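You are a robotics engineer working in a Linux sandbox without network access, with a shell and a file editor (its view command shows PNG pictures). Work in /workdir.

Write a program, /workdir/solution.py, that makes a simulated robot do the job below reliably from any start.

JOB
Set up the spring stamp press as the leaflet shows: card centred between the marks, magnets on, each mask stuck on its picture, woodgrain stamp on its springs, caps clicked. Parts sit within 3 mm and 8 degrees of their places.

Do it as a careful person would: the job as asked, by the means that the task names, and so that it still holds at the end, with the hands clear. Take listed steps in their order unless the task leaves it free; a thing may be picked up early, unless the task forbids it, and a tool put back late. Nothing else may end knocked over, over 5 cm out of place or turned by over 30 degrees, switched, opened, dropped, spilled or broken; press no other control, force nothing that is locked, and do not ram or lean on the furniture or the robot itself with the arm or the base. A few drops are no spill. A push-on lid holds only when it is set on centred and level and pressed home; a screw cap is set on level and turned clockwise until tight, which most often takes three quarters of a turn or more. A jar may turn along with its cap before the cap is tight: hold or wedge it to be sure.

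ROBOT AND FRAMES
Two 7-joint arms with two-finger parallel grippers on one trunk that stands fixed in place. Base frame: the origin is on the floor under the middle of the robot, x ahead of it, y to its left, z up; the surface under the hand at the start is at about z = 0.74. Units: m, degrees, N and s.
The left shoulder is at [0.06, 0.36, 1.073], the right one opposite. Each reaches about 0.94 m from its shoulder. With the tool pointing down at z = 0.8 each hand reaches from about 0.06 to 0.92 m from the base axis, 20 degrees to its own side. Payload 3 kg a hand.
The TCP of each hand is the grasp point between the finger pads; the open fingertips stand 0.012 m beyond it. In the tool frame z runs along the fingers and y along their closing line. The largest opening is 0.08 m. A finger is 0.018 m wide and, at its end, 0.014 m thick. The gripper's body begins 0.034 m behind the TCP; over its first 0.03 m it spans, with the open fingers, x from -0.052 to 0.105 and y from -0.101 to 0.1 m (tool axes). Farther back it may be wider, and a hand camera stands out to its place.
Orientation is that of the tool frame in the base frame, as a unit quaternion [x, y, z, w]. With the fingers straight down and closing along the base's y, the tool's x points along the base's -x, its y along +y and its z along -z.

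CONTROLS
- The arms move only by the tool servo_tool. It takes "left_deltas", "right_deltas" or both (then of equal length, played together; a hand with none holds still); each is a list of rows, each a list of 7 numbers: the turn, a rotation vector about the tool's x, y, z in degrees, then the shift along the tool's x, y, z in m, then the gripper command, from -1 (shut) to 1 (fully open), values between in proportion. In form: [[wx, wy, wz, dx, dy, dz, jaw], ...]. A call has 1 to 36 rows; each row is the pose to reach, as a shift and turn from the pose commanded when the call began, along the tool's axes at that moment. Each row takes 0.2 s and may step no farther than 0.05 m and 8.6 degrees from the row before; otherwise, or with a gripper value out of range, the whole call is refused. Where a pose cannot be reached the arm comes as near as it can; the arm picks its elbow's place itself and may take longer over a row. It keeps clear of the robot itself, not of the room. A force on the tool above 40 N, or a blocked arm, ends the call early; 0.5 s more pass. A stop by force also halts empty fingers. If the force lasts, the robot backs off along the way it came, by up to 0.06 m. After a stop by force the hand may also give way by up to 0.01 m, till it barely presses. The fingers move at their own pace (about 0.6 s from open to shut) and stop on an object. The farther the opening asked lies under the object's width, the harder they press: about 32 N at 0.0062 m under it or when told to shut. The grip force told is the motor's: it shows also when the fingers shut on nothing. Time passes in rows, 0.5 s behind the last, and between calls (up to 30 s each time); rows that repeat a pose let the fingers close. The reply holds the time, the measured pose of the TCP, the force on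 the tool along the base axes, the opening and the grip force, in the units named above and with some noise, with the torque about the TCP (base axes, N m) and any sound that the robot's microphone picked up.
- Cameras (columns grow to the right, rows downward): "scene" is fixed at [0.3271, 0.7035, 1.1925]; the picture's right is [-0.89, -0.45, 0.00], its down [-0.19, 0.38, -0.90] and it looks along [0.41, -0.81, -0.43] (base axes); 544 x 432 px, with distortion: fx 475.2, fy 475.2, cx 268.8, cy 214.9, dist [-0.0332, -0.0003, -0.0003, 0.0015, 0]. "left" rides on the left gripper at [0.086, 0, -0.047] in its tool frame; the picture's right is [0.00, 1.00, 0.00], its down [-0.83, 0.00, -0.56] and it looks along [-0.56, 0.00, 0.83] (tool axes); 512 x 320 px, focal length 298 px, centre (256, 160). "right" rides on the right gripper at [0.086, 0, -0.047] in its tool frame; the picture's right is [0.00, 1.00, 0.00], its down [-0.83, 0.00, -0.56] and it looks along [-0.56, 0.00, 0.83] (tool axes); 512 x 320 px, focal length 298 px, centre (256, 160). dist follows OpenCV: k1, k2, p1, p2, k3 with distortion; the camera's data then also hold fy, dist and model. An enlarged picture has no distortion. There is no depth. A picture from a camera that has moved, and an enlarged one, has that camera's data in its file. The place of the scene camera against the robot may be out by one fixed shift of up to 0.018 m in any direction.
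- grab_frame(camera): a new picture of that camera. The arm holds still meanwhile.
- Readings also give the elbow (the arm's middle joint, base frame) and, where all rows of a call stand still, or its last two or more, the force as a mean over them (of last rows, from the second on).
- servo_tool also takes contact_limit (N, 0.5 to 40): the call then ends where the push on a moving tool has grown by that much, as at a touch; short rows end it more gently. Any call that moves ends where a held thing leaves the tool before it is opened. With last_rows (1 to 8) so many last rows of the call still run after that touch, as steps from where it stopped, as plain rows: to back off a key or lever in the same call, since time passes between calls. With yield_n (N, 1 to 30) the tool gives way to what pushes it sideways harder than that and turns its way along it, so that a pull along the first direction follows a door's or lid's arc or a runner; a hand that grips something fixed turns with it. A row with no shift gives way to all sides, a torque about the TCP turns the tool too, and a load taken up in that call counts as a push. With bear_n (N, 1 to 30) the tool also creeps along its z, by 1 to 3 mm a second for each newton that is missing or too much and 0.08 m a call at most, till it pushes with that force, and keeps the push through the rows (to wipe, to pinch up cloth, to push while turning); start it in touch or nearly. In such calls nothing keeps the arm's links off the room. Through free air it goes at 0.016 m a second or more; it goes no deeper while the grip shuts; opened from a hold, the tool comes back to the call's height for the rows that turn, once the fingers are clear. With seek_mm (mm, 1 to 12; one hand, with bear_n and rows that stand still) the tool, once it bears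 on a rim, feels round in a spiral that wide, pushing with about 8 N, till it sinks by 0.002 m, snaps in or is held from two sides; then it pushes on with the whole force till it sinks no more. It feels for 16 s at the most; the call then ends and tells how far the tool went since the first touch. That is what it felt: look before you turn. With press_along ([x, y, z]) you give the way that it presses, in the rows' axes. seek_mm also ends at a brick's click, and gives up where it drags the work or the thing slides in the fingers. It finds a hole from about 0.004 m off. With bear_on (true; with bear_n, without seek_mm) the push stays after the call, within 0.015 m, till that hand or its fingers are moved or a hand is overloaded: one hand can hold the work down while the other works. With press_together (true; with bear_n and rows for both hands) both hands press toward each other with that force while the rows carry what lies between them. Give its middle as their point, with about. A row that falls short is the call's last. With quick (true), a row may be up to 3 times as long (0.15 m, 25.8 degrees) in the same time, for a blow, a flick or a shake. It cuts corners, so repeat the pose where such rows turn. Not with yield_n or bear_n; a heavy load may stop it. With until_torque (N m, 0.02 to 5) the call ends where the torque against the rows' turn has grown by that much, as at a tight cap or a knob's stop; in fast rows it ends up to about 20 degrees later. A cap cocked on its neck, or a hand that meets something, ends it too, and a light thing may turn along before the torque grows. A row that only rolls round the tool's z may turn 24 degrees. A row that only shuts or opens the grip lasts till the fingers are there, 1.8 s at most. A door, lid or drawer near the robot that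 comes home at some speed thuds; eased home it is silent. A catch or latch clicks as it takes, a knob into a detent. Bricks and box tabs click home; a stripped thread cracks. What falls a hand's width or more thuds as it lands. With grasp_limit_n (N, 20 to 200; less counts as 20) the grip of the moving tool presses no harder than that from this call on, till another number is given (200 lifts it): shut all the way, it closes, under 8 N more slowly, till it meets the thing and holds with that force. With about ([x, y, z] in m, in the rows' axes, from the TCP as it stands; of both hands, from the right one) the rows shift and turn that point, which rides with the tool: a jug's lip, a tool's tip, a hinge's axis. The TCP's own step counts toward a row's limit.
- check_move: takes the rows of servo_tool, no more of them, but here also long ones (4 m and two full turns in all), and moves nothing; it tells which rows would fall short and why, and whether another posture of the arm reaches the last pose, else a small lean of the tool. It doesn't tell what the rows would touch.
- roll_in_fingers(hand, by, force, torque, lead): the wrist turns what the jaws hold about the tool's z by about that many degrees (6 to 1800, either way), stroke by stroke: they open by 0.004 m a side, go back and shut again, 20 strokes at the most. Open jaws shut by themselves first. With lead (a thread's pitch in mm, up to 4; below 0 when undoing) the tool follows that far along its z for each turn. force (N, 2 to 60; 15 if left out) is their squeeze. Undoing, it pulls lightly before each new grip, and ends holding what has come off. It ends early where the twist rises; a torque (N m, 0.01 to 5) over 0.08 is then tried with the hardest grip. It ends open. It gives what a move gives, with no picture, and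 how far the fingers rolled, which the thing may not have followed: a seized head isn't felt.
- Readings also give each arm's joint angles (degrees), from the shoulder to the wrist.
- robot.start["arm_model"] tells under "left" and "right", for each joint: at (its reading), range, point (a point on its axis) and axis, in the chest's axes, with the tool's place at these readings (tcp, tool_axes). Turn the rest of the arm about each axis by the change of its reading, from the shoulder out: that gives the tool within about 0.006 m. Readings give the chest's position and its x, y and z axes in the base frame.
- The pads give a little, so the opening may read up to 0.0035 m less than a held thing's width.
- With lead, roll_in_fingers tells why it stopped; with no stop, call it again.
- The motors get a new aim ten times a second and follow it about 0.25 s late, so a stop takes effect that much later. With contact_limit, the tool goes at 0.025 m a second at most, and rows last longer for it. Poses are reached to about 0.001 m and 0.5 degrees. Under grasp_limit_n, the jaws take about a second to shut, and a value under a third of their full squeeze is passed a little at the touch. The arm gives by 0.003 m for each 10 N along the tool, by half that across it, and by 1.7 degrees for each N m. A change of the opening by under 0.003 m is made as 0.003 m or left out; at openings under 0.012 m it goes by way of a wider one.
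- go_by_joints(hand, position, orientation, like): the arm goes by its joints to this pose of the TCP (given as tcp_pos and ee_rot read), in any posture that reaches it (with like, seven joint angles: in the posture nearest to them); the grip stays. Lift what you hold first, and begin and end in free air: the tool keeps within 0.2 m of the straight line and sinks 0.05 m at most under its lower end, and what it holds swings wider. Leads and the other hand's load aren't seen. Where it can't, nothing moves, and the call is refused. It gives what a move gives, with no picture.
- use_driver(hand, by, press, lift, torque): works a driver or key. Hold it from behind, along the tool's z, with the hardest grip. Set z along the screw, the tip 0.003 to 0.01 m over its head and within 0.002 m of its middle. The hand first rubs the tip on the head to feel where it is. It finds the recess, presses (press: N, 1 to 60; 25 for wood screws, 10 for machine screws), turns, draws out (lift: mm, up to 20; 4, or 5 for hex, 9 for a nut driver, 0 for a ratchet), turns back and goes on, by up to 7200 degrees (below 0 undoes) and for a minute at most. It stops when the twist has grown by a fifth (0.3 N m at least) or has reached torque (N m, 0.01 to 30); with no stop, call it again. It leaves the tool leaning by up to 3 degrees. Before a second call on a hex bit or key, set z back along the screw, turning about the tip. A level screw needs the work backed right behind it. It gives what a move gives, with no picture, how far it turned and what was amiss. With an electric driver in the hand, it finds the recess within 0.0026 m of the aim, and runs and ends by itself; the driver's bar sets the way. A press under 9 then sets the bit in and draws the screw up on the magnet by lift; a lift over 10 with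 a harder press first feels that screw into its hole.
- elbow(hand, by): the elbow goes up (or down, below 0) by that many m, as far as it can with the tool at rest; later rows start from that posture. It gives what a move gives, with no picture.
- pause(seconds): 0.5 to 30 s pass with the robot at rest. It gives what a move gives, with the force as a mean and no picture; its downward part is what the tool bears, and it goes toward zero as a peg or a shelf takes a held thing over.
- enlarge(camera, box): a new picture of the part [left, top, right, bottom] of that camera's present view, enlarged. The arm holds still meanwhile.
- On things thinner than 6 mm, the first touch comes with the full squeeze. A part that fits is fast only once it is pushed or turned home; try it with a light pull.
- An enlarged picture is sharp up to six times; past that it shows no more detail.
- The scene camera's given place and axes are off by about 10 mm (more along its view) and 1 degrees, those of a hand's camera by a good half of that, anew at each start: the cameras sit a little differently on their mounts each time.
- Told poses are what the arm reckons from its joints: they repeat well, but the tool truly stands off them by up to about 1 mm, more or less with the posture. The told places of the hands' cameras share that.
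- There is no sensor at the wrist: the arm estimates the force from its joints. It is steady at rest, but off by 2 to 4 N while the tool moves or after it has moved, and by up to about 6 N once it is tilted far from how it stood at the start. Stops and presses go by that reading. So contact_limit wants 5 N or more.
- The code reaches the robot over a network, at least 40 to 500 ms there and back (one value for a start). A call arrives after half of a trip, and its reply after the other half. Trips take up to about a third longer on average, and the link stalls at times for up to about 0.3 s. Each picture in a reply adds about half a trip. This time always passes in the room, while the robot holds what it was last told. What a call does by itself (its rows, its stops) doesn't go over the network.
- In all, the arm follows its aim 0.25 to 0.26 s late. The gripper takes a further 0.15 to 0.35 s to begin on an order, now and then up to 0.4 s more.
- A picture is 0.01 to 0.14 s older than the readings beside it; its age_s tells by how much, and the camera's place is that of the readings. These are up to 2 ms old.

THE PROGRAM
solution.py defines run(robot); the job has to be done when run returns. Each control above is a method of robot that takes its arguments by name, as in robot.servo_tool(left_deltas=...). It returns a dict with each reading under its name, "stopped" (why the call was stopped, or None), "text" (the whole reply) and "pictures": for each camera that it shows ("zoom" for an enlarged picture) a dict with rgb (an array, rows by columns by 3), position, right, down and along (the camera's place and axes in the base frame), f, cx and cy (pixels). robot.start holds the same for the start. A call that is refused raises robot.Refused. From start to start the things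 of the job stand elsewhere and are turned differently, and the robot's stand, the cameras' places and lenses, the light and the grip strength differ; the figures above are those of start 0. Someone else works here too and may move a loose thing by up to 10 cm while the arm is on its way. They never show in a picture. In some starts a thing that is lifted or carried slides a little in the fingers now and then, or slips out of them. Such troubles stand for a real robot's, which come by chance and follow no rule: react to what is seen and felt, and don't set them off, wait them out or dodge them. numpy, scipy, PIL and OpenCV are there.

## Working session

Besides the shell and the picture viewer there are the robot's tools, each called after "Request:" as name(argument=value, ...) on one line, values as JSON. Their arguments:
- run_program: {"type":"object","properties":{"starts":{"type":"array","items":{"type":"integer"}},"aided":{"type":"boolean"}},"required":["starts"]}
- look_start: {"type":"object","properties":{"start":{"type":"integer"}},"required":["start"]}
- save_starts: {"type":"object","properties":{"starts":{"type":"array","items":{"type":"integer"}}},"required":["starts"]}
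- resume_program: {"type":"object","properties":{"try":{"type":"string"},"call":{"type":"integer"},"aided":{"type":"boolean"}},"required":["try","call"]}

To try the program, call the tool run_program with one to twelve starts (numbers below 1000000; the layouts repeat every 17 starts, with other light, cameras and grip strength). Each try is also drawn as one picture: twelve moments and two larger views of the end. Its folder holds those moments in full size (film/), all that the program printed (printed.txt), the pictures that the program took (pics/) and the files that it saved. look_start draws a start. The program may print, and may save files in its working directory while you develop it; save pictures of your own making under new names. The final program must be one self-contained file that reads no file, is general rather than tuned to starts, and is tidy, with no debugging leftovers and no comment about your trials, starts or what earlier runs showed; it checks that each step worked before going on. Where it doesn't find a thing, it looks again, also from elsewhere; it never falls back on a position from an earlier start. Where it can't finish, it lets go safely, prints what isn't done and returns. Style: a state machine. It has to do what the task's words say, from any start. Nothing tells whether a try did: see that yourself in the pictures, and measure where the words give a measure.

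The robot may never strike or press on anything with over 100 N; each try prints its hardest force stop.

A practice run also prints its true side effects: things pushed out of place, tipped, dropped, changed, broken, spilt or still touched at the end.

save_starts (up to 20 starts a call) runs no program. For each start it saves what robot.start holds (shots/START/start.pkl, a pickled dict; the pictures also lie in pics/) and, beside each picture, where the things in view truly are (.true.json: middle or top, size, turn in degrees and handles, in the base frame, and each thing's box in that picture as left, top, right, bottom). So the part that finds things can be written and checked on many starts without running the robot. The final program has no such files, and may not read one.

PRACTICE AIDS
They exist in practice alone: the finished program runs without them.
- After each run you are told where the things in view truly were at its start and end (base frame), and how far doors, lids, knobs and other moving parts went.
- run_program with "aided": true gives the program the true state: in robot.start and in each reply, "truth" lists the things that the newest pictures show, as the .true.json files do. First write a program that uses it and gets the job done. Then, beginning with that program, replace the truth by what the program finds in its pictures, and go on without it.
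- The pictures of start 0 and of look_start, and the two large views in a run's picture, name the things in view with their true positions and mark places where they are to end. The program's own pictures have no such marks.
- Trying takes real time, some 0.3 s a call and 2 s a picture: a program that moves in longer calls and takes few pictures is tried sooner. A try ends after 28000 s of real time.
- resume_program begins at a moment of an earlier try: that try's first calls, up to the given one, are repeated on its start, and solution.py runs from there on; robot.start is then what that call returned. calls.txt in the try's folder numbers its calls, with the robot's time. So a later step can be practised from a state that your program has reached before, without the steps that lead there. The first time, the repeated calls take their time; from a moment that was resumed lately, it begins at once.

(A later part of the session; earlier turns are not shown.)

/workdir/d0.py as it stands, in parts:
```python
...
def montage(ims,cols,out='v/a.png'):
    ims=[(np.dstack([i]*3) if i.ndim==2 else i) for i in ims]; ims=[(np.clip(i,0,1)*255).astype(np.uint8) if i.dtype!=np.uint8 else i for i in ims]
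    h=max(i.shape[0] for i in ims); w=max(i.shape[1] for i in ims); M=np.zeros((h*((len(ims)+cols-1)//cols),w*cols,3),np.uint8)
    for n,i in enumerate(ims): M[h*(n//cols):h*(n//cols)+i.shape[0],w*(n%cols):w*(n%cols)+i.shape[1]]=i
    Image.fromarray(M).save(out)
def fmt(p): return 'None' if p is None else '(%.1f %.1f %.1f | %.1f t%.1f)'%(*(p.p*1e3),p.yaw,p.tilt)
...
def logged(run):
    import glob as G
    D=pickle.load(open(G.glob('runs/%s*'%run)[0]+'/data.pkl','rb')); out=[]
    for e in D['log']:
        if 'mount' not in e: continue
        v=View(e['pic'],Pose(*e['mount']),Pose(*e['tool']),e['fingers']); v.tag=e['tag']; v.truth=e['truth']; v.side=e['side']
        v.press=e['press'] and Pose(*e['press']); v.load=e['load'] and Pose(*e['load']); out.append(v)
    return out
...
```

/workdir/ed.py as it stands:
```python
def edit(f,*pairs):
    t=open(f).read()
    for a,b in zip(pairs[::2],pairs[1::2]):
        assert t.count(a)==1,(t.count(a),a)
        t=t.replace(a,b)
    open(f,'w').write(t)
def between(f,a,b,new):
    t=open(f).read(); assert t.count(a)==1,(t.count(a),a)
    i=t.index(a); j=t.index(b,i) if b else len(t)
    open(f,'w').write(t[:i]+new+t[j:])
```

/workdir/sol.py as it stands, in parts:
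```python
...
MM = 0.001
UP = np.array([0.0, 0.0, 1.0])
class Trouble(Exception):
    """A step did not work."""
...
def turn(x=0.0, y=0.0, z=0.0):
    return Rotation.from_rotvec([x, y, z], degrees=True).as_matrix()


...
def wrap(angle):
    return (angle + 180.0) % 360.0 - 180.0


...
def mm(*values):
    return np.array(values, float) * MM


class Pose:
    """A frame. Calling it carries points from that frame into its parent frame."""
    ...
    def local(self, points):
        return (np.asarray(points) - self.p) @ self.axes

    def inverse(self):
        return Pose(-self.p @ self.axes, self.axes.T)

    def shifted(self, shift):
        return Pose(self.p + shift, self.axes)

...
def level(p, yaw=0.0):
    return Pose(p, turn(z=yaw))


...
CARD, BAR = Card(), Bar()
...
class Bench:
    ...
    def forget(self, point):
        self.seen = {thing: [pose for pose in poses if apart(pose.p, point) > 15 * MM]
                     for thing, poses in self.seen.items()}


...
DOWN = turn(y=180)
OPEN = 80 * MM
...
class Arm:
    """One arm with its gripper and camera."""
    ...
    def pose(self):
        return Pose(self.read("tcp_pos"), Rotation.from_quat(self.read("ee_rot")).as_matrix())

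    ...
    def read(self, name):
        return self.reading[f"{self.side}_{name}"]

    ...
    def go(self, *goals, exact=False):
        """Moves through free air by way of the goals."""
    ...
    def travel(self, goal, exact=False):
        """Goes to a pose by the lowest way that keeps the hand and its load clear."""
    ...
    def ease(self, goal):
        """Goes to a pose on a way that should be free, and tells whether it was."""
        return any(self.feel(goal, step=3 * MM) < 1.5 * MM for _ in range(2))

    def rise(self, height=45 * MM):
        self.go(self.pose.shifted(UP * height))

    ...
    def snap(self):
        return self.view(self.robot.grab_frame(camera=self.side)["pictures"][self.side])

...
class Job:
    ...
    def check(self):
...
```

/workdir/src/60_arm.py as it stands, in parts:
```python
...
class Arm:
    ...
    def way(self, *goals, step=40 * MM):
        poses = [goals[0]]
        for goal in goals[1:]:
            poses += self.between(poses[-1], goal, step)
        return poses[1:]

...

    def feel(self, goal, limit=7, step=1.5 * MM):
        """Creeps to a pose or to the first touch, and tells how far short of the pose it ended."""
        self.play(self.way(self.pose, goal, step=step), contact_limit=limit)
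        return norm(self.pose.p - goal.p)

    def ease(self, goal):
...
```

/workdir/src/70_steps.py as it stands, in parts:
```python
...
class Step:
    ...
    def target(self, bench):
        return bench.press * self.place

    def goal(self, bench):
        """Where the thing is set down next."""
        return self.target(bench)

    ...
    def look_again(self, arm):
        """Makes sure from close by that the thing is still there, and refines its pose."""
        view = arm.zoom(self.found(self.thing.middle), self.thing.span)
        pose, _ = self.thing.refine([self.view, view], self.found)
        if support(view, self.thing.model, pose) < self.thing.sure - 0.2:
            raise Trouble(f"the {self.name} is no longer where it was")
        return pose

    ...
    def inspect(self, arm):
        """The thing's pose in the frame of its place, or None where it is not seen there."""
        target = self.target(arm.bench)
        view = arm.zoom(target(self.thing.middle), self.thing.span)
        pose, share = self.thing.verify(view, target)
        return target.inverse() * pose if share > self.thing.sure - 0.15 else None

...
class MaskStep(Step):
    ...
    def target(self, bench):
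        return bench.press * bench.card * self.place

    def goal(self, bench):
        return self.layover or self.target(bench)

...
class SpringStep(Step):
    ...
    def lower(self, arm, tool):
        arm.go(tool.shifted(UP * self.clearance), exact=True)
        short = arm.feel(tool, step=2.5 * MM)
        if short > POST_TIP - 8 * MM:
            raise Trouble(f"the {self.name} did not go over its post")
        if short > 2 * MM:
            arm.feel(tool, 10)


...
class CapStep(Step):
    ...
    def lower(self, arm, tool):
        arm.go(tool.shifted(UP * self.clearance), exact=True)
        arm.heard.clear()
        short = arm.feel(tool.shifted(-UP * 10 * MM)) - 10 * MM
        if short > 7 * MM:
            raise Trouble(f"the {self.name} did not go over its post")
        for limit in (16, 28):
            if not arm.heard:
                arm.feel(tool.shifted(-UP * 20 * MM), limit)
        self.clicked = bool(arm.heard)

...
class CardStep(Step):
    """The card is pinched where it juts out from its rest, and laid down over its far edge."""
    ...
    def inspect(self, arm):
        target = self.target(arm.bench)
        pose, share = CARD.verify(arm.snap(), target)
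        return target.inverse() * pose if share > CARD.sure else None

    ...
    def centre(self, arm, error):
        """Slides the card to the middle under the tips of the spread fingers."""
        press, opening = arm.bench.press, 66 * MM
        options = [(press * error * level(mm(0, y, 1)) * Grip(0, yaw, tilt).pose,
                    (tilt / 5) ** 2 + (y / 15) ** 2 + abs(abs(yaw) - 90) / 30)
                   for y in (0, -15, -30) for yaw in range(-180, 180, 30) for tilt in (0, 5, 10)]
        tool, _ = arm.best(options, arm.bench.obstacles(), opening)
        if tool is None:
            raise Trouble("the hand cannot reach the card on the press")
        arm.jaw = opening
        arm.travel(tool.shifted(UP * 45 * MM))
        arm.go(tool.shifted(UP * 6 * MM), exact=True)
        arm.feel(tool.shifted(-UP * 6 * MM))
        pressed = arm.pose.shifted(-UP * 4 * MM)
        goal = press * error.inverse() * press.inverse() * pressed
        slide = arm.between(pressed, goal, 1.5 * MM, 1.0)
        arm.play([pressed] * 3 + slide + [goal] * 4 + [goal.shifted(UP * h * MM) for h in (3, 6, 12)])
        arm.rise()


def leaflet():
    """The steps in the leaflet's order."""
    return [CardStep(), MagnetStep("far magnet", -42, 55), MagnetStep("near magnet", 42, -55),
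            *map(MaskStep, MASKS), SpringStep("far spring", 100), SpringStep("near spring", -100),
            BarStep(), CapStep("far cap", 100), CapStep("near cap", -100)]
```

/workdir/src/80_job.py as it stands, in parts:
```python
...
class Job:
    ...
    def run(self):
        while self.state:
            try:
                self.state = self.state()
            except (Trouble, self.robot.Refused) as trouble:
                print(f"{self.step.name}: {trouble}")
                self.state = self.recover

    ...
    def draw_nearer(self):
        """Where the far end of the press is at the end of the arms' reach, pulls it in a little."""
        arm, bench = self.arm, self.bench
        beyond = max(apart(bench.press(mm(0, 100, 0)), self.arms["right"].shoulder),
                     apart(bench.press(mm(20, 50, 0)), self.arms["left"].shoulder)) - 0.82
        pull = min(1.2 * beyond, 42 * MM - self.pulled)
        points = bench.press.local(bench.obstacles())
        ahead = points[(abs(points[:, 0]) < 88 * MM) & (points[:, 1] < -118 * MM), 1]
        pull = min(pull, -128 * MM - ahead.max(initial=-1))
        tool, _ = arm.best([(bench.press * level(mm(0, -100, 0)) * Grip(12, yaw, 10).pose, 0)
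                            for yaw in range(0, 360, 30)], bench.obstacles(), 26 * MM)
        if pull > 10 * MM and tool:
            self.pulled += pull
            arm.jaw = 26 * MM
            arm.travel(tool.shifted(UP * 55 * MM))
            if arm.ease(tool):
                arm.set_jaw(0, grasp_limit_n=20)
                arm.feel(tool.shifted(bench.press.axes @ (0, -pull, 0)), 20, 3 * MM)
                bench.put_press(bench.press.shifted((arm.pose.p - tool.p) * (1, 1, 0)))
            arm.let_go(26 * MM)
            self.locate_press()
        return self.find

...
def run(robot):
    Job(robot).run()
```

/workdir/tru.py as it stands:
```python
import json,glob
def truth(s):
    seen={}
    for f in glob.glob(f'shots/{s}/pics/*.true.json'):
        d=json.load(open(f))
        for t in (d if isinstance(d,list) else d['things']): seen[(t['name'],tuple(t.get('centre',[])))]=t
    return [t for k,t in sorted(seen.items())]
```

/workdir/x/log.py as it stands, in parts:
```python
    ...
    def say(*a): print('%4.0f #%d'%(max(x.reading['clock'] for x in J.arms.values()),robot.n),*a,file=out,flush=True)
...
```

```bash
cd /workdir && cat runs/007_start6/printed.txt | cut -c1-150 | head -40; ls runs/007_start6/pics | grep png; cat runs/012_start1/log.txt | cut -c1-160 | head
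```

```text
pic 1 right 
[ 0.8362 -0.0643  0.5446]
pre 13.3 [0.4371, 0.135, 0.7996] F [-0.3, -0.1, 1.5] op 0.0301 0.0  [9.8, 18.0, 17.5, 144.3, -127.8, 20.6, 55.6] []
at 15.9 [0.4571, 0.1337, 0.7706] F [0.0, -0.2, 1.5] op 0.0301 0.0  [9.4, 24.8, 17.3, 139.8, -131.1, 23.5, 57.0] []
pic 2 right zoom 
    [('stamped card panel', [0.522, 0.169, 0.764], -94.0, 0), ('card rest', [0.532, 0.168, 0.752], -94.0, 0)]
shut 21.8 [0.4579, 0.1329, 0.7731] F [-0.9, -0.6, 7.6] op 0.0139 36.1  [9.4, 24.4, 17.7, 140.2, -131.9, 24.7, 58.2] []
pic 3 right zoom 
    [('stamped card panel', [0.525, 0.168, 0.766], -94.0, 2), ('card rest', [0.533, 0.168, 0.752], -94.0, 0)]
arc 23.8 [0.4546, 0.1332, 0.7872] F [-0.2, 1.1, 5.7] op 0.0078 35.8  [9.5, 21.2, 20.1, 144.2, -137.3, 32.0, 65.8] []
pic 4 right zoom 
    [('stamped card panel', [0.524, 0.169, 0.772], -94.0, 10), ('card rest', [0.532, 0.168, 0.752], -94.0, 0)]
arc 25.7 [0.4575, 0.1333, 0.8058] F [0.7, -0.3, 4.0] op 0.0029 35.9  [10.9, 18.2, 21.7, 148.3, -140.6, 42.1, 71.4] []
pic 5 right zoom 
    [('stamped card panel', [0.525, 0.169, 0.78], -94.0, 20), ('card rest', [0.532, 0.168, 0.752], -94.0, 0)]
arc 27.7 [0.4637, 0.133, 0.8216] F [-0.4, -0.9, 1.3] op 0.0 34.3  [12.7, 17.0, 22.5, 151.1, -142.1, 52.1, 74.5] []
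pic 6 right zoom 
    [('stamped card panel', [0.528, 0.169, 0.787], -94.0, 30), ('card rest', [0.53, 0.169, 0.752], -95.0, 0)]
up 29.7 [0.4643, 0.1328, 0.8829] F [0.2, -1.1, 2.3] op 0.0 34.5  [11.7, 4.6, 23.2, 153.2, -137.6, 42.4, 70.8] []
pic 7 right zoom 
    [('stamped card panel', [0.528, 0.168, 0.847], -94.0, 30), ('card rest', [0.53, 0.169, 0.752], -95.0, 0)]
pic 8 right 
foot 41.5 [0.5404, -0.1069, 0.8548] F [-1.1, -1.3, 3.5] op 0.0 34.0  [25.7, 36.7, 26.1, 108.9, -90.9, 46.7, 33.0] []
pic 9 right zoom 
    [('stamped card panel', [0.586, -0.062, 0.805], -84.0, 44), ('card rest', [0.53, 0.169, 0.752], -95.0, 0)]
open 43.1 [0.5402, -0.1068, 0.8542] F [0.9, -1.2, 0.5] op 0.03 0.0  [25.8, 36.8, 26.0, 108.8, -91.0, 46.8, 33.0] []
pic 10 right zoom 
    [('stamped card panel', [0.582, -0.062, 0.799], -83.0, 38), ('card rest', [0.53, 0.169, 0.752], -95.0, 0)]
down 45.6 [0.52, -0.1085, 0.8125] F [0.0, -1.0, 0.9] op 0.03 0.1  [23.2, 41.1, 27.9, 108.0, -83.8, 42.3, 27.4] []
pic 11 right zoom 
    [('stamped card panel', [0.575, -0.063, 0.776], -82.0, 16), ('card rest', [0.53, 0.169, 0.752], -95.0, 0)]
down 48.2 [0.5136, -0.1096, 0.7804] F [0.7, -1.1, 4.4] op 0.0295 0.1  [21.2, 45.6, 29.0, 105.9, -78.6, 39.8, 21.6] []
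pic 12 right zoom 
    [('stamped card panel', [0.574, -0.064, 0.756], -81.0, 0), ('card rest', [0.53, 0.169, 0.752], -95.0, 0)]
back 50.6 [0.5012, -0.1111, 0.7798] F [-0.1, 0.5, 1.1] op 0.03 0.1  [21.9, 44.9, 29.1, 107.2, -78.9, 40.0, 23.1] []
pic 13 right zoom 
    [('stamped card panel', [0.574, -0.064, 0.756], -81.0, 0), ('card rest', [0.53, 0.169, 0.752], -95.0, 0)]
pic 14 right zoom 
    [('stamped card panel', [0.574, -0.064, 0.756], -81.0, 0), ('card rest', [0.53, 0.169, 0.752], -95.0, 0)]
000_left.png
000_right.png
000_scene.png
003_right.png
013_zoom.png
016_zoom.png
018_zoom.png
020_zoom.png
023_zoom.png
025_zoom.png
029_right.png
035_zoom.png
037_zoom.png
039_zoom.png
042_zoom.png
044_zoom.png
048_zoom.png
  45     STOP stopped in row 5 (right hand): the force on the tool passed its limit at 40 N (the readings are from after the stop); the commanded pose is now th
  45     feel short 7.9  [0.6, 1.0, 0.4]
  91     feel short 7.4  [1.3, 0.1, 0.9]
  92 calibrate (606.6 -7.9 755.6 | -90.0 t0.0) (607.0 -8.0 773.0 y-89.0 t0) [np.float64(755.6), np.float64(755.8)]
  92 draw_nearer (606.6 -7.9 755.6 | -90.0 t0.0) (607.0 -8.0 773.0 y-89.0 t0) [np.float64(755.6), np.float64(755.8)]
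 104 find:card (521.4 155.3 757.7 | -88.7 t0.0) err(4.4 -3.7 -6.8 y-0.7 t0/0)
 109 !! pick:card Trouble('the card is no longer where it was')
 117   check None None press (605.2 -14.6 755.6 | -89.4 t0.0) -> find
 120 find:card (521.7 154.7 757.8 | -88.9 t0.0) err(4.7 -4.3 -6.7 y-0.9 t0/0)
 124 !! pick:card Trouble('the card is no longer where it was')
```

```bash
cd /workdir && python3 - <<'E'
from d0 import *
ims=[np.array(Image.open('runs/007_start6/pics/%s_zoom.png'%n).convert('RGB')) for n in ('013','016','018','037')]
montage(ims,2)
E
```

```text
(no output)
```

View /workdir/v/a.png

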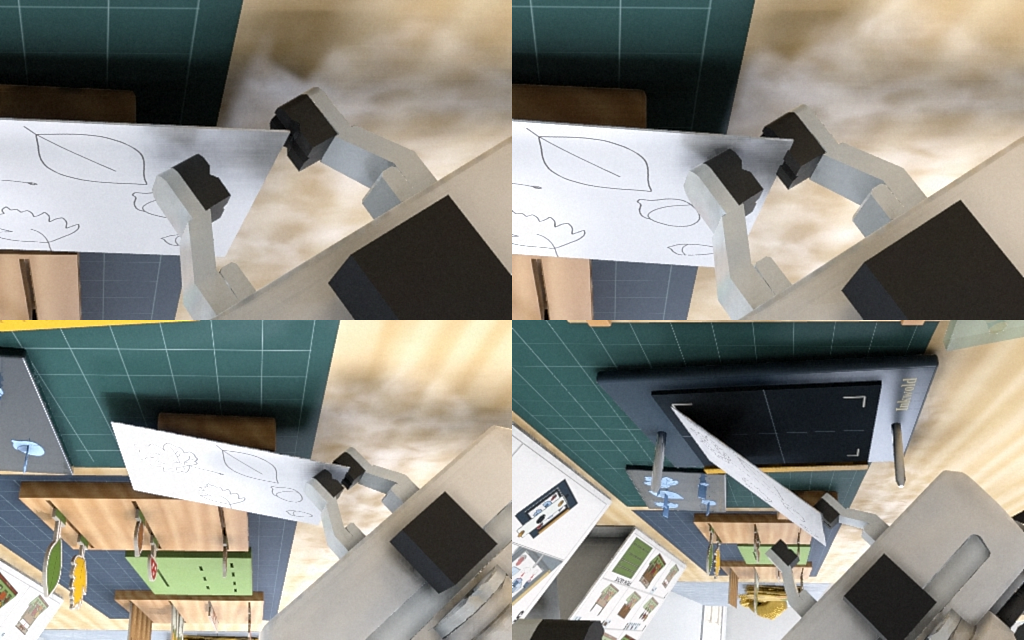

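```bash
cd /workdir
python3 - <<'E'
from ed import *
between('src/70_steps.py','class CardStep(Step):','    def inspect(self, arm):\n        target = self.target(arm.bench)\n        pose, share = CARD','''class CardStep(Step):
    """The card is raised where it juts out from its rest, and laid down over its far edge.

    Until the jaws shut on it, and after they open, it lies on the heel of the lower pad.
    """

    side = "left"
    squeeze = 200
    HEEL, HEEL_HEIGHT = -4.5 * MM, 22.3 * MM    # along the tool; over the fingertip's lowest edge
    SIDEWAYS, PROP = 34 * MM, -64 * MM          # where on the card the heel bears
    REST_EDGE, FAR_EDGE = 47 * MM, 70 * MM

    def __init__(self):
        super().__init__(CARD.name, CARD, mm(0, 0, 1))

    def propping(self, frame, hinge, slope, pitch, opening):
        """The tool pose in which the heel bears a card that is raised about y = `hinge`.

        The card rises at `slope` toward the robot, and the fingers point `pitch` below the level.
        """
        heel = (self.SIDEWAYS, hinge, 0) + turn(x=-slope) @ (0, self.PROP - hinge, 0)
        axes = turn(x=90 - pitch) @ DOWN
        return frame * Pose(heel - axes @ (0, -opening / 2, self.HEEL), axes)

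    def hinged(self, frame, hinge, rows, first, last):
        """Tool poses and jaw openings for going from one (slope, pitch, opening) to another."""
        stages = np.linspace(first, last, rows + 1)[1:]
        return [self.propping(frame, hinge, *stage) for stage in stages], list(stages[:, 2])

    def under(self, bench, back=0.0):
        """The tool pose with the lower finger on the table, `back` short of its place."""
        frame = level((*self.found.p[:2], bench.table + self.HEEL_HEIGHT), self.found.yaw)
        return self.propping(frame * Pose((0, -back, 0)), 0, 0, 46, OPEN)

    def pick(self, arm):
        bench, arm.jaw = arm.bench, OPEN
        arm.travel(self.under(bench, 30 * MM).shifted(UP * 50 * MM))
        self.found = self.look_again(arm)
        arm.go(self.under(bench, 30 * MM).shifted(UP * 6 * MM), exact=True)
        if not (arm.ease(self.under(bench, 20 * MM)) and arm.ease(self.under(bench, -2 * MM))):
            raise Trouble("the fingers met something on their way to the card")
        rest = level((*self.found.p[:2], bench.table + 24 * MM), self.found.yaw)
        arm.play(*self.hinged(rest, self.REST_EDGE, 21, (0, 46, OPEN), (17, 45, 14 * MM)))
        arm.play([self.propping(rest, self.REST_EDGE, 17, 45, 10 * MM)] * 2, [0, 0],
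                 grasp_limit_n=self.squeeze)
        arm.load = CARD, self.propping(Pose(), 0, 0, 0, 0).inverse()
        arm.go(*self.hinged(rest, self.REST_EDGE, 7, (17, 45, 9 * MM), (30, 30, 0))[0])
        arm.rise(40 * MM)
        bench.forget(self.found.p)

    def carry(self, arm):
        tool = self.propping(arm.bench.press, self.FAR_EDGE, 35, 35, 0).shifted(UP * MM)
        arm.travel(tool.shifted(UP * 60 * MM))
        return tool

    def seat(self, arm, tool):
        press = arm.bench.press
        arm.go(tool.shifted(UP * 10 * MM), tool, exact=True)
        arm.load = None
        arm.play([self.propping(press, self.FAR_EDGE, 35, 35, 12 * MM)] * 3, [12 * MM] * 3)
        arm.play(*self.hinged(press, self.FAR_EDGE, 22, (35, 35, 12 * MM), (10.3, 43, OPEN)))
        arm.go(arm.pose.shifted(press.axes @ mm(0, -24, 0)))
        arm.rise(90 * MM)

''')
E
cat > x/e6.py <<'E'
RESUME=('014',56)
def experiment(J,robot,say):
    st,arm=J.step,J.arm
    def tr(t,frame=None):
        robot.grab_frame(camera='scene'); arm.snap(); c=[x for x in robot.last if 'card panel' in x['name']]
        frame=frame or J.bench.press
        if c: p=frame.local(np.array(c[0]['centre'])); say(t,np.round(p*1e3,1),'%.1f'%wrap(c[0]['yaw']-frame.yaw),c[0]['tilt'],c[0].get('foot_top_z'),arm.read('ft_force'),arm.read('opening'))
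    old=Arm.play
    def play(a,poses,*k,**kw):
        r=old(a,poses,*k,**kw); tr(' play%d'%len(poses),st.found if J.state.__name__=='pick' else None); return r
    Arm.play=play
    for k in range(3): J.state=J.state()
    Arm.play=old
    J.check()
E
./build x/dev.py x/log.py x/e6.py
```

```text
(no output)
```

Request:
resume_program(try="014_start1", call=56, aided=true)

```text
start 1: the program crashed; ended at 113 s after 16 calls; force stops 0; side effects: sp card is still touched; picture: runs/018_start1/film.png
truly, at the start (base frame, m): spring stamp press middle [0.607, -0.008, 0.773], turned -89.0 degrees; stamped card panel middle [0.517, 0.159, 0.764], turned -88.0 degrees; blue maple mask middle [0.722, 0.152, 0.756], turned -111.0 degrees; blue birch mask middle [0.727, 0.248, 0.756], turned -66.0 degrees; blue beech mask middle [0.72, 0.2, 0.756], turned -81.0 degrees; blue large acorn mask middle [0.668, 0.229, 0.756], turned -106.0 degrees; blue small acorn mask middle [0.666, 0.169, 0.756], turned -81.0 degrees; woodgrain stamp bar middle [0.669, -0.18, 0.776], turned -101.0 degrees; coil spring middle [0.702, -0.333, 0.764], turned -101.0 degrees; red knob magnet middle [0.6, -0.295, 0.758], turned 72.0 degrees; coil spring middle [0.692, -0.386, 0.764], turned -101.0 degrees; red knob magnet middle [0.584, -0.365, 0.758], turned -101.0 degrees; yellow post cap middle [0.648, -0.322, 0.757], turned -101.0 degrees; yellow post cap middle [0.638, -0.375, 0.757], turned -101.0 degrees; card rest middle [0.527, 0.159, 0.752], turned -88.0 degrees; stamp rest middle [0.669, -0.18, 0.75], turned -101.0 degrees
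truly, at the end (base frame, m): spring stamp press middle [0.659, -0.023, 0.773], turned -88.0 degrees; stamped card panel middle [0.517, 0.158, 0.764], turned -88.0 degrees; blue maple mask middle [0.722, 0.152, 0.756], turned -111.0 degrees; blue birch mask middle [0.727, 0.248, 0.756], turned -66.0 degrees; blue beech mask middle [0.72, 0.2, 0.756], turned -81.0 degrees; blue large acorn mask middle [0.668, 0.229, 0.756], turned -106.0 degrees; blue small acorn mask middle [0.666, 0.169, 0.756], turned -81.0 degrees; woodgrain stamp bar middle [0.669, -0.18, 0.776], turned -101.0 degrees; coil spring middle [0.702, -0.333, 0.764], turned -101.0 degrees; red knob magnet middle [0.6, -0.295, 0.758], turned 72.0 degrees; coil spring middle [0.692, -0.386, 0.764], turned -101.0 degrees; red knob magnet middle [0.584, -0.365, 0.758], turned -101.0 degrees; yellow post cap middle [0.648, -0.322, 0.757], turned -101.0 degrees; yellow post cap middle [0.638, -0.375, 0.757], turned -101.0 degrees; card rest middle [0.527, 0.159, 0.752], turned -88.0 degrees; black mask tile middle [0.7, 0.197, 0.743], turned -91.0 degrees
Traceback (most recent call last):
  File "solution.py", line 1667, in run
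    try: globals().get('experiment',lambda J,r,s:J.run())(J,robot,say)
         ~~~~~~~~~~~~~~~~~~~~~~~~~~~~~~~~~~~~~~~~~~~~~~~~^^^^^^^^^^^^^
  File "solution.py", line 1682, in experiment
    for k in range(3): J.state=J.state()
                               ~~~~~~~^^
  File "solution.py", line 1643, in new
    try: r=old(s)
           ~~~^^^
  File "solution.py", line 1521, in pick
    self.step.pick(self.arm)
    ~~~~~~~~~~~~~~^^^^^^^^^^
  File "solution.py", line 1279, in pick
    raise Trouble("the fingers met something on their way to the card")
<run_path>.Trouble: the fingers met something on their way to the card
```

```bash
cd /workdir && d=$(ls -d runs/* | tail -1); echo $d; cat $d/log.txt $d/printed.txt
```

```text
runs/018_start1
 106 #59  play19 [ 0.6  0.7 -1.9] 0.2 0 [0.764, 0.765] [1.8, 1.7, 1.3] 0.08
 108 #63  play3 [ 0.5  0.6 -1.6] 0.3 0 [0.764, 0.765] [1.1, 1.2, 1.4] 0.08
 109 #66  play4 [ 0.5  0.6 -1.6] 0.3 0 [0.764, 0.765] [0.2, 1.3, 1.1] 0.08
 111 #69  play8 [ 0.5  0.6 -1.6] 0.3 0 [0.764, 0.765] [0.5, 1.6, 0.3] 0.08
 111 #69     feel short 14.2  [0.5, 1.6, 0.3]
 112 #72  play5 [ 1.5  0.6 -1.6] 0.3 0 [0.764, 0.765] [-1.0, 1.3, -0.4] 0.08
 112 #72     feel short 1.5  [-1.0, 1.3, -0.4]
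 112 #72 !! pick:card Trouble('the fingers met something on their way to the card')
Traceback (most recent call last):
  File "solution.py", line 1667, in run
    try: globals().get('experiment',lambda J,r,s:J.run())(J,robot,say)
         ~~~~~~~~~~~~~~~~~~~~~~~~~~~~~~~~~~~~~~~~~~~~~~~~^^^^^^^^^^^^^
  File "solution.py", line 1682, in experiment
    for k in range(3): J.state=J.state()
                               ~~~~~~~^^
  File "solution.py", line 1643, in new
    try: r=old(s)
           ~~~^^^
  File "solution.py", line 1521, in pick
    self.step.pick(self.arm)
    ~~~~~~~~~~~~~~^^^^^^^^^^
  File "solution.py", line 1279, in pick
    raise Trouble("the fingers met something on their way to the card")
<run_path>.Trouble: the fingers met something on their way to the card
```

```bash
cd /workdir && python3 - <<'E'
from d0 import *
V=logged('018')
for v in V: print(v.tag,fmt(v.tool), v.tool.axes[2])
montage([V[i].rgb for i in (0,3,4,5)],2)
E
```

```text
pick:card (455.5 124.0 836.2 | 91.6 t136.3) [ 0.001   0.6908 -0.723 ]
pick:card (455.5 124.0 836.2 | 91.6 t136.3) [ 0.001   0.6908 -0.723 ]
pick:card (455.6 123.5 793.0 | 92.1 t135.8) [ 0.0003  0.6972 -0.7168]
pick:card (464.3 124.2 787.5 | 91.6 t136.2) [-0.0003  0.6917 -0.7221]
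pick:card (473.1 125.1 786.3 | 91.6 t136.2) [-0.0003  0.6917 -0.7221]
pick:card (487.1 123.8 788.1 | 91.6 t135.9) [ 0.0028  0.6959 -0.7181]
```

View /workdir/v/a.png

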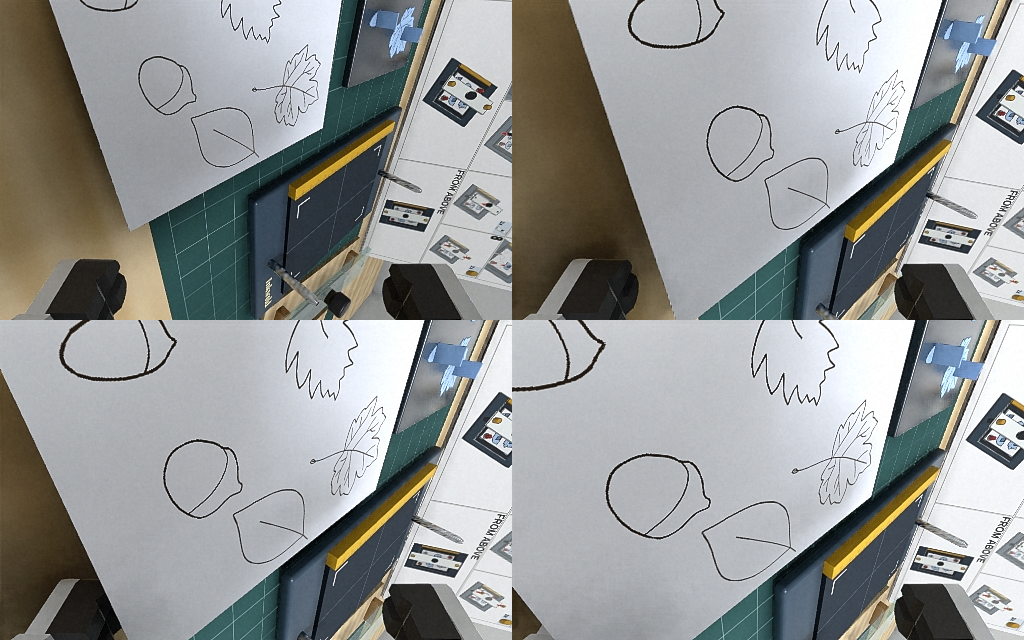

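```bash
cd /workdir && python3 - <<'E'
from ed import *
edit('src/70_steps.py','''        arm.go(self.under(bench, 30 * MM).shifted(UP * 6 * MM), exact=True)
        if not (arm.ease(self.under(bench, 20 * MM)) and arm.ease(self.under(bench, -2 * MM))):
''','''        arm.go(self.under(bench, 30 * MM).shifted(UP * 5 * MM), exact=True)
        if arm.feel(self.under(bench, 20 * MM), self.under(bench, -2 * MM), limit=14) > 3 * MM:
''')
edit('src/60_arm.py','''    def feel(self, goal, limit=7, step=1.5 * MM):
        """Creeps to a pose or to the first touch, and tells how far short of the pose it ended."""
        self.play(self.way(self.pose, goal, step=step), contact_limit=limit)
        return norm(self.pose.p - goal.p)
''','''    def feel(self, *goals, limit=7, step=1.5 * MM):
        """Creeps by way of the goals or to the first touch, and tells how far short it ended."""
        self.play(self.way(self.pose, *goals, step=step), contact_limit=limit)
        return norm(self.pose.p - goals[-1].p)
''')
edit('src/70_steps.py',"arm.feel(tool, 10)","arm.feel(tool, limit=10)","20 * MM), limit)","20 * MM), limit=limit)")
edit('src/80_job.py',", 20, 3 * MM)",", limit=20, step=3 * MM)")
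edit('x/log.py',"    try: globals().get('experiment',lambda J,r,s:J.run())(J,robot,say)\n","    try: globals().get('experiment',lambda J,r,s:J.run())(J,robot,say)\n    except Exception:\n        import traceback; say('CRASH',traceback.format_exc()[-900:])\n")
E
./build x/dev.py x/log.py x/e6.py; cat > L <<'E'
#!/bin/sh
# logs of the last run (or of run $1)
cd /workdir; n=${1:-$(ls -d runs/* | tail -1 | cut -c6-8)}; for d in runs/${n}_*; do echo "== $d"; cat $d/log.txt $d/printed.txt; done
E
chmod +x L
```

```text
(no output)
```

Request:
resume_program(try="014_start1", call=56, aided=true)

```text
start 1: the program ran to its end; ended at 144 s after 46 calls; force stops 0; side effects: none; picture: runs/019_start1/film.png
truly, at the start (base frame, m): spring stamp press middle [0.607, -0.008, 0.773], turned -89.0 degrees; stamped card panel middle [0.517, 0.159, 0.764], turned -88.0 degrees; blue maple mask middle [0.722, 0.152, 0.756], turned -111.0 degrees; blue birch mask middle [0.727, 0.248, 0.756], turned -66.0 degrees; blue beech mask middle [0.72, 0.2, 0.756], turned -81.0 degrees; blue large acorn mask middle [0.668, 0.229, 0.756], turned -106.0 degrees; blue small acorn mask middle [0.666, 0.169, 0.756], turned -81.0 degrees; woodgrain stamp bar middle [0.669, -0.18, 0.776], turned -101.0 degrees; coil spring middle [0.702, -0.333, 0.764], turned -101.0 degrees; red knob magnet middle [0.6, -0.295, 0.758], turned 72.0 degrees; coil spring middle [0.692, -0.386, 0.764], turned -101.0 degrees; red knob magnet middle [0.584, -0.365, 0.758], turned -101.0 degrees; yellow post cap middle [0.648, -0.322, 0.757], turned -101.0 degrees; yellow post cap middle [0.638, -0.375, 0.757], turned -101.0 degrees; card rest middle [0.527, 0.159, 0.752], turned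 -88.0 degrees; stamp rest middle [0.669, -0.18, 0.75], turned -101.0 degrees
truly, at the end (base frame, m): spring stamp press middle [0.659, -0.023, 0.773], turned -88.0 degrees; stamped card panel middle [0.669, -0.022, 0.756], turned -85.0 degrees; blue maple mask middle [0.722, 0.152, 0.756], turned -111.0 degrees; blue birch mask middle [0.727, 0.248, 0.756], turned -66.0 degrees; blue beech mask middle [0.72, 0.2, 0.756], turned -81.0 degrees; blue large acorn mask middle [0.668, 0.229, 0.756], turned -106.0 degrees; blue small acorn mask middle [0.666, 0.169, 0.756], turned -81.0 degrees; woodgrain stamp bar middle [0.669, -0.18, 0.776], turned -101.0 degrees; coil spring middle [0.702, -0.333, 0.764], turned -101.0 degrees; red knob magnet middle [0.6, -0.295, 0.758], turned 72.0 degrees; coil spring middle [0.692, -0.386, 0.764], turned -101.0 degrees; red knob magnet middle [0.584, -0.365, 0.758], turned -101.0 degrees; yellow post cap middle [0.648, -0.322, 0.757], turned -101.0 degrees; yellow post cap middle [0.638, -0.375, 0.757], turned -101.0 degrees; stamp rest middle [0.669, -0.18, 0.75], turned -101.0 degrees; card rest middle [0.525, 0.159, 0.752], turned -89.0 degrees
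```

```bash
/workdir/L
```

```text
== runs/019_start1
 106 #59  play19 [ 0.6  0.7 -1.9] 0.2 0 [0.764, 0.765] [2.4, 2.2, 1.2] 0.08
 108 #63  play3 [ 0.5  0.6 -1.6] 0.2 0 [0.764, 0.765] [0.7, 1.3, 1.5] 0.08
 113 #66  play23 [ 0.5  0.6 -1.6] 0.2 0 [0.764, 0.765] [0.0, 1.8, 0.2] 0.08
 118 #69  play21 [ 0.7  6.6 11.4] 0.2 17 [0.756, 0.798] [1.4, 1.0, 0.2] 0.0141
 120 #72  play2 [ 0.8  9.6 11.4] 1.2 19 [0.754, 0.8] [2.7, 1.4, 5.4] 0.0061
 122 #75  play8 [ 0.9 12.6 17.4] 1.2 29 [0.749, 0.818] [2.3, 1.8, 2.5] 0.0
 123 #78  play3 [ 0.8 10.6 54.4] 1.2 31 [0.783, 0.858] [1.6, 0.3, 0.8] 0.0
 123 #78   pick (516.4 159.5 765.6 | -88.2 t0.0) err(-10.6 0.5 -54.9 y-1.2 t0/31) op 0.0 hand yaw -88 tilt -0 
 127 #81  play13 [ 0.7 18.7 98.1] 0.6 35 [0.813, 0.895] [1.8, 0.7, 0.2] 0.0
 129 #84  play5 [ 0.8 19.7 39.1] 0.6 33 [0.756, 0.834] [0.6, 2.1, 4.2] 0.0
 130 #87  play1 [ 1.8 19.6 39.1] 0.6 33 [0.756, 0.834] [1.2, 1.8, 3.7] 0.0
 131 #90  play3 [ 0.8 19.7 38.1] 0.6 33 [0.756, 0.832] [0.8, 1.2, 0.5] 0.0122
 136 #93  play22 [ 1.5 12.6 10.1] 3.6 8 [0.756, 0.775] [0.8, 0.6, 0.6] 0.08
 137 #96  play2 [ 0.4 10.7  0.1] 2.6 0 [0.756, 0.757] [2.4, 1.0, -0.8] 0.08
 139 #99  play4 [ 0.4 10.7  0.1] 2.6 0 [0.756, 0.757] [0.8, 1.1, 0.6] 0.08
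 143 #102   check (0.3 10.3 0.0 | 2.9 t0.0) err(-0.0 0.6 0.4 y0.3 t0/0) press (658.7 -21.6 755.9 | -87.6 t0.0) -> centre
```

```bash
cd /workdir; head -2 runs/019_start1/calls.txt; tail -2 runs/019_start1/calls.txt; ls runs/019_start1/st; python3 - <<'E'
from ed import *
between('src/70_steps.py','        pressed = arm.pose.shifted(-UP * 4 * MM)','def leaflet','''        arm.play([arm.pose.shifted(-UP * 5 * MM)] * 3)
        start = arm.pose
        goal = press * error.inverse() * press.inverse() * start
        aside = Pose(goal.p + press.axes @ mm(8, 0, 0), arm.between(start, goal, 1, 90)[0].axes)
        aside = Pose(aside.p, turn(z=-error.yaw / 2) @ start.axes)
        arm.play(arm.way(start, aside, goal, goal, step=2 * MM))
        arm.play([goal] * 2)
        arm.play([arm.pose.shifted(UP * height * MM) for height in (3, 6, 12, 25, 45)])


''')
edit('src/70_steps.py','''        aside = Pose(goal.p + press.axes @ mm(8, 0, 0), arm.between(start, goal, 1, 90)[0].axes)
        aside = Pose(aside.p, turn(z=-error.yaw / 2) @ start.axes)
''','''        aside = Pose(goal.p + press.axes @ mm(8, 0, 0), turn(z=-error.yaw / 2) @ start.axes)
''',"    REST_EDGE, FAR_EDGE = 47 * MM, 70 * MM\n","    REST_EDGE, FAR_EDGE = 47 * MM, 70 * MM\n    SLIP = 8 * MM                               # how far the jaws squeeze the card out\n")
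E
cat > x/e6.py <<'E'
RESUME=('019',99)
def experiment(J,robot,say):
    st,arm=J.step,J.arm
    old=Arm.play
    def play(a,poses,*k,**kw):
        r=old(a,poses,*k,**kw)
        if a.pose.p[2]<.772: say('     play',len(poses),fmt(poses[-1].inverse()*a.pose),a.read('ft_force'),a.read('wrist_torque'))
        return r
    Arm.play=play
    J.check()
    for fake in (None,(3,-4,5),None,(-4,2,-3),None):
        if fake: J.error=level(mm(*fake[:2],0),fake[2]).inverse()*J.error; say('want',fake)
        J.centre(); J.attempts=0; J.steps=[st,st]; J.check()
E
./build x/dev.py x/log.py x/e6.py
```

```text
1 2.4 s servo_tool
2 4.5 s servo_tool
101 143.4 s grab_frame
102 143.6 s grab_frame
56_pick
81_seat
99_check
```

Request:
resume_program(try="019_start1", call=99, aided=true)

```text
start 1: the program ran to its end; ended at 223 s after 58 calls; force stops 0; side effects: none; picture: runs/020_start1/film.png
truly, at the start (base frame, m): spring stamp press middle [0.607, -0.008, 0.773], turned -89.0 degrees; stamped card panel middle [0.517, 0.159, 0.764], turned -88.0 degrees; blue maple mask middle [0.722, 0.152, 0.756], turned -111.0 degrees; blue birch mask middle [0.727, 0.248, 0.756], turned -66.0 degrees; blue beech mask middle [0.72, 0.2, 0.756], turned -81.0 degrees; blue large acorn mask middle [0.668, 0.229, 0.756], turned -106.0 degrees; blue small acorn mask middle [0.666, 0.169, 0.756], turned -81.0 degrees; woodgrain stamp bar middle [0.669, -0.18, 0.776], turned -101.0 degrees; coil spring middle [0.702, -0.333, 0.764], turned -101.0 degrees; red knob magnet middle [0.6, -0.295, 0.758], turned 72.0 degrees; coil spring middle [0.692, -0.386, 0.764], turned -101.0 degrees; red knob magnet middle [0.584, -0.365, 0.758], turned -101.0 degrees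; yellow post cap middle [0.648, -0.322, 0.757], turned -101.0 degrees; yellow post cap middle [0.638, -0.375, 0.757], turned -101.0 degrees; card rest middle [0.527, 0.159, 0.752], turned -88.0 degrees; stamp rest middle [0.669, -0.18, 0.75], turned -101.0 degrees
truly, at the end (base frame, m): spring stamp press middle [0.659, -0.023, 0.773], turned -88.0 degrees; stamped card panel middle [0.66, -0.022, 0.756], turned -88.0 degrees; blue maple mask middle [0.722, 0.152, 0.756], turned -111.0 degrees; blue birch mask middle [0.727, 0.248, 0.756], turned -66.0 degrees; blue beech mask middle [0.72, 0.2, 0.756], turned -81.0 degrees; blue large acorn mask middle [0.668, 0.229, 0.756], turned -106.0 degrees; blue small acorn mask middle [0.666, 0.169, 0.756], turned -81.0 degrees; woodgrain stamp bar middle [0.669, -0.18, 0.776], turned -101.0 degrees; coil spring middle [0.702, -0.333, 0.764], turned -101.0 degrees; red knob magnet middle [0.6, -0.295, 0.758], turned 72.0 degrees; coil spring middle [0.692, -0.386, 0.764], turned -101.0 degrees; red knob magnet middle [0.584, -0.365, 0.758], turned -101.0 degrees; yellow post cap middle [0.648, -0.322, 0.757], turned -101.0 degrees; yellow post cap middle [0.638, -0.375, 0.757], turned -101.0 degrees; stamp rest middle [0.669, -0.18, 0.75], turned -101.0 degrees; card rest middle [0.525, 0.159, 0.752], turned -89.0 degrees
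```

```bash
/workdir/L
```

```text
== runs/020_start1
 144 #102   check (0.3 10.2 0.0 | 2.9 t0.0) err(-0.3 0.1 0.4 y0.3 t0/0) press (658.5 -22.1 755.9 | -87.6 t0.0) -> centre
 150 #106      play 9 (-0.3 -0.4 -5.3 | -0.1 t0.2) [1.4, 0.1, 1.7] [-0.05, 0.14, 0.03]
 150 #106     feel short 5.3  [1.4, 0.1, 1.7]
 152 #107      play 3 (-0.4 -0.5 -4.7 | 0.3 t0.3) [0.8, 0.7, 9.4] [-0.02, 0.05, 0.17]
 154 #108      play 12 (0.0 -1.5 0.0 | -0.2 t0.1) [1.6, -2.4, 8.1] [-0.03, 0.06, 0.04]
 156 #109      play 2 (0.3 -0.1 -0.0 | -0.2 t0.1) [1.3, -2.0, 7.7] [-0.07, 0.08, 0.04]
 160 #113   check (-0.7 0.5 0.0 | 0.3 t0.0) err(0.0 1.1 0.4 y-0.4 t0/0) press (658.6 -21.7 755.9 | -87.6 t0.0) -> begin
 160 #113 want (3, -4, 5)
 166 #117      play 8 (0.0 -0.3 -5.3 | 0.2 t0.2) [0.8, 0.4, 2.6] [-0.21, 0.02, 0.05]
 166 #117     feel short 5.3  [0.8, 0.4, 2.6]
 167 #118      play 3 (-0.6 -0.3 -4.7 | -0.0 t0.3) [-1.0, 1.9, 10.9] [-0.14, 0.06, 0.05]
 171 #119      play 13 (-0.9 -1.9 -0.1 | 0.1 t0.3) [1.2, -3.1, 9.1] [0.14, -0.11, -0.2]
 172 #120      play 2 (0.5 -0.2 -0.0 | 0.1 t0.3) [1.8, -3.2, 8.8] [0.18, -0.09, -0.21]
 176 #124   check (2.0 -4.9 0.0 | 4.1 t0.0) err(-0.4 1.2 0.4 y0.5 t0/0) press (658.5 -21.6 755.9 | -87.6 t0.0) -> centre
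 182 #128      play 9 (0.4 0.6 -5.1 | -0.2 t0.1) [1.1, -0.8, 2.3] [-0.17, -0.04, -0.06]
 182 #128     feel short 5.1  [1.1, -0.8, 2.3]
 184 #129      play 3 (-0.5 -0.3 -4.8 | -0.0 t0.2) [-0.8, 0.5, 10.7] [-0.18, 0.05, -0.08]
 186 #130      play 9 (-0.4 -2.3 0.0 | -0.1 t0.0) [0.2, -2.8, 7.0] [0.11, 0.09, -0.03]
 187 #131      play 2 (0.4 -0.1 -0.1 | 0.0 t0.0) [1.5, -3.6, 7.9] [0.17, 0.08, -0.01]
 191 #135   check (-0.7 -0.4 0.0 | 0.4 t0.0) err(-0.2 1.0 0.4 y-0.3 t0/0) press (658.1 -21.6 755.9 | -87.7 t0.0) -> begin
 191 #135 want (-4, 2, -3)
 198 #139      play 8 (-0.7 -0.5 -5.3 | -0.2 t0.0) [0.3, 0.2, 1.3] [-0.06, -0.09, 0.12]
 198 #139     feel short 5.3  [0.3, 0.2, 1.3]
 199 #140      play 3 (-0.5 -0.1 -4.8 | -0.0 t0.2) [0.6, 0.5, 8.9] [-0.09, -0.08, 0.08]
 202 #141      play 9 (0.2 -0.9 0.1 | 0.2 t0.1) [0.6, -2.3, 7.9] [0.07, 0.03, 0.04]
 203 #142      play 2 (0.1 -0.7 0.1 | 0.2 t0.1) [0.3, -2.3, 8.1] [0.06, 0.04, 0.04]
 207 #146   check (-4.9 2.5 0.0 | -2.9 t0.0) err(-0.4 1.2 0.4 y0.5 t0/0) press (658.3 -21.8 755.9 | -87.7 t0.0) -> centre
 214 #150      play 9 (-0.5 -0.5 -5.1 | -0.1 t0.0) [1.1, -0.4, 0.6] [-0.07, 0.05, -0.06]
 214 #150     feel short 5.1  [1.1, -0.4, 0.6]
 215 #151      play 3 (-0.3 -0.2 -4.8 | 0.0 t0.2) [0.0, -0.8, 8.4] [-0.02, 0.04, -0.01]
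 218 #152      play 13 (0.3 -0.6 -0.2 | 0.6 t0.3) [0.9, -2.9, 8.9] [0.06, 0.09, 0.1]
 219 #153      play 2 (-0.2 -0.1 -0.2 | -0.1 t0.0) [-0.5, -2.3, 9.4] [-0.01, 0.04, -0.03]
 223 #157   check (-0.4 0.9 0.0 | -0.0 t0.0) err(-0.8 0.7 0.4 y0.3 t0/0) press (658.3 -21.8 755.9 | -87.6 t0.0) -> begin
```

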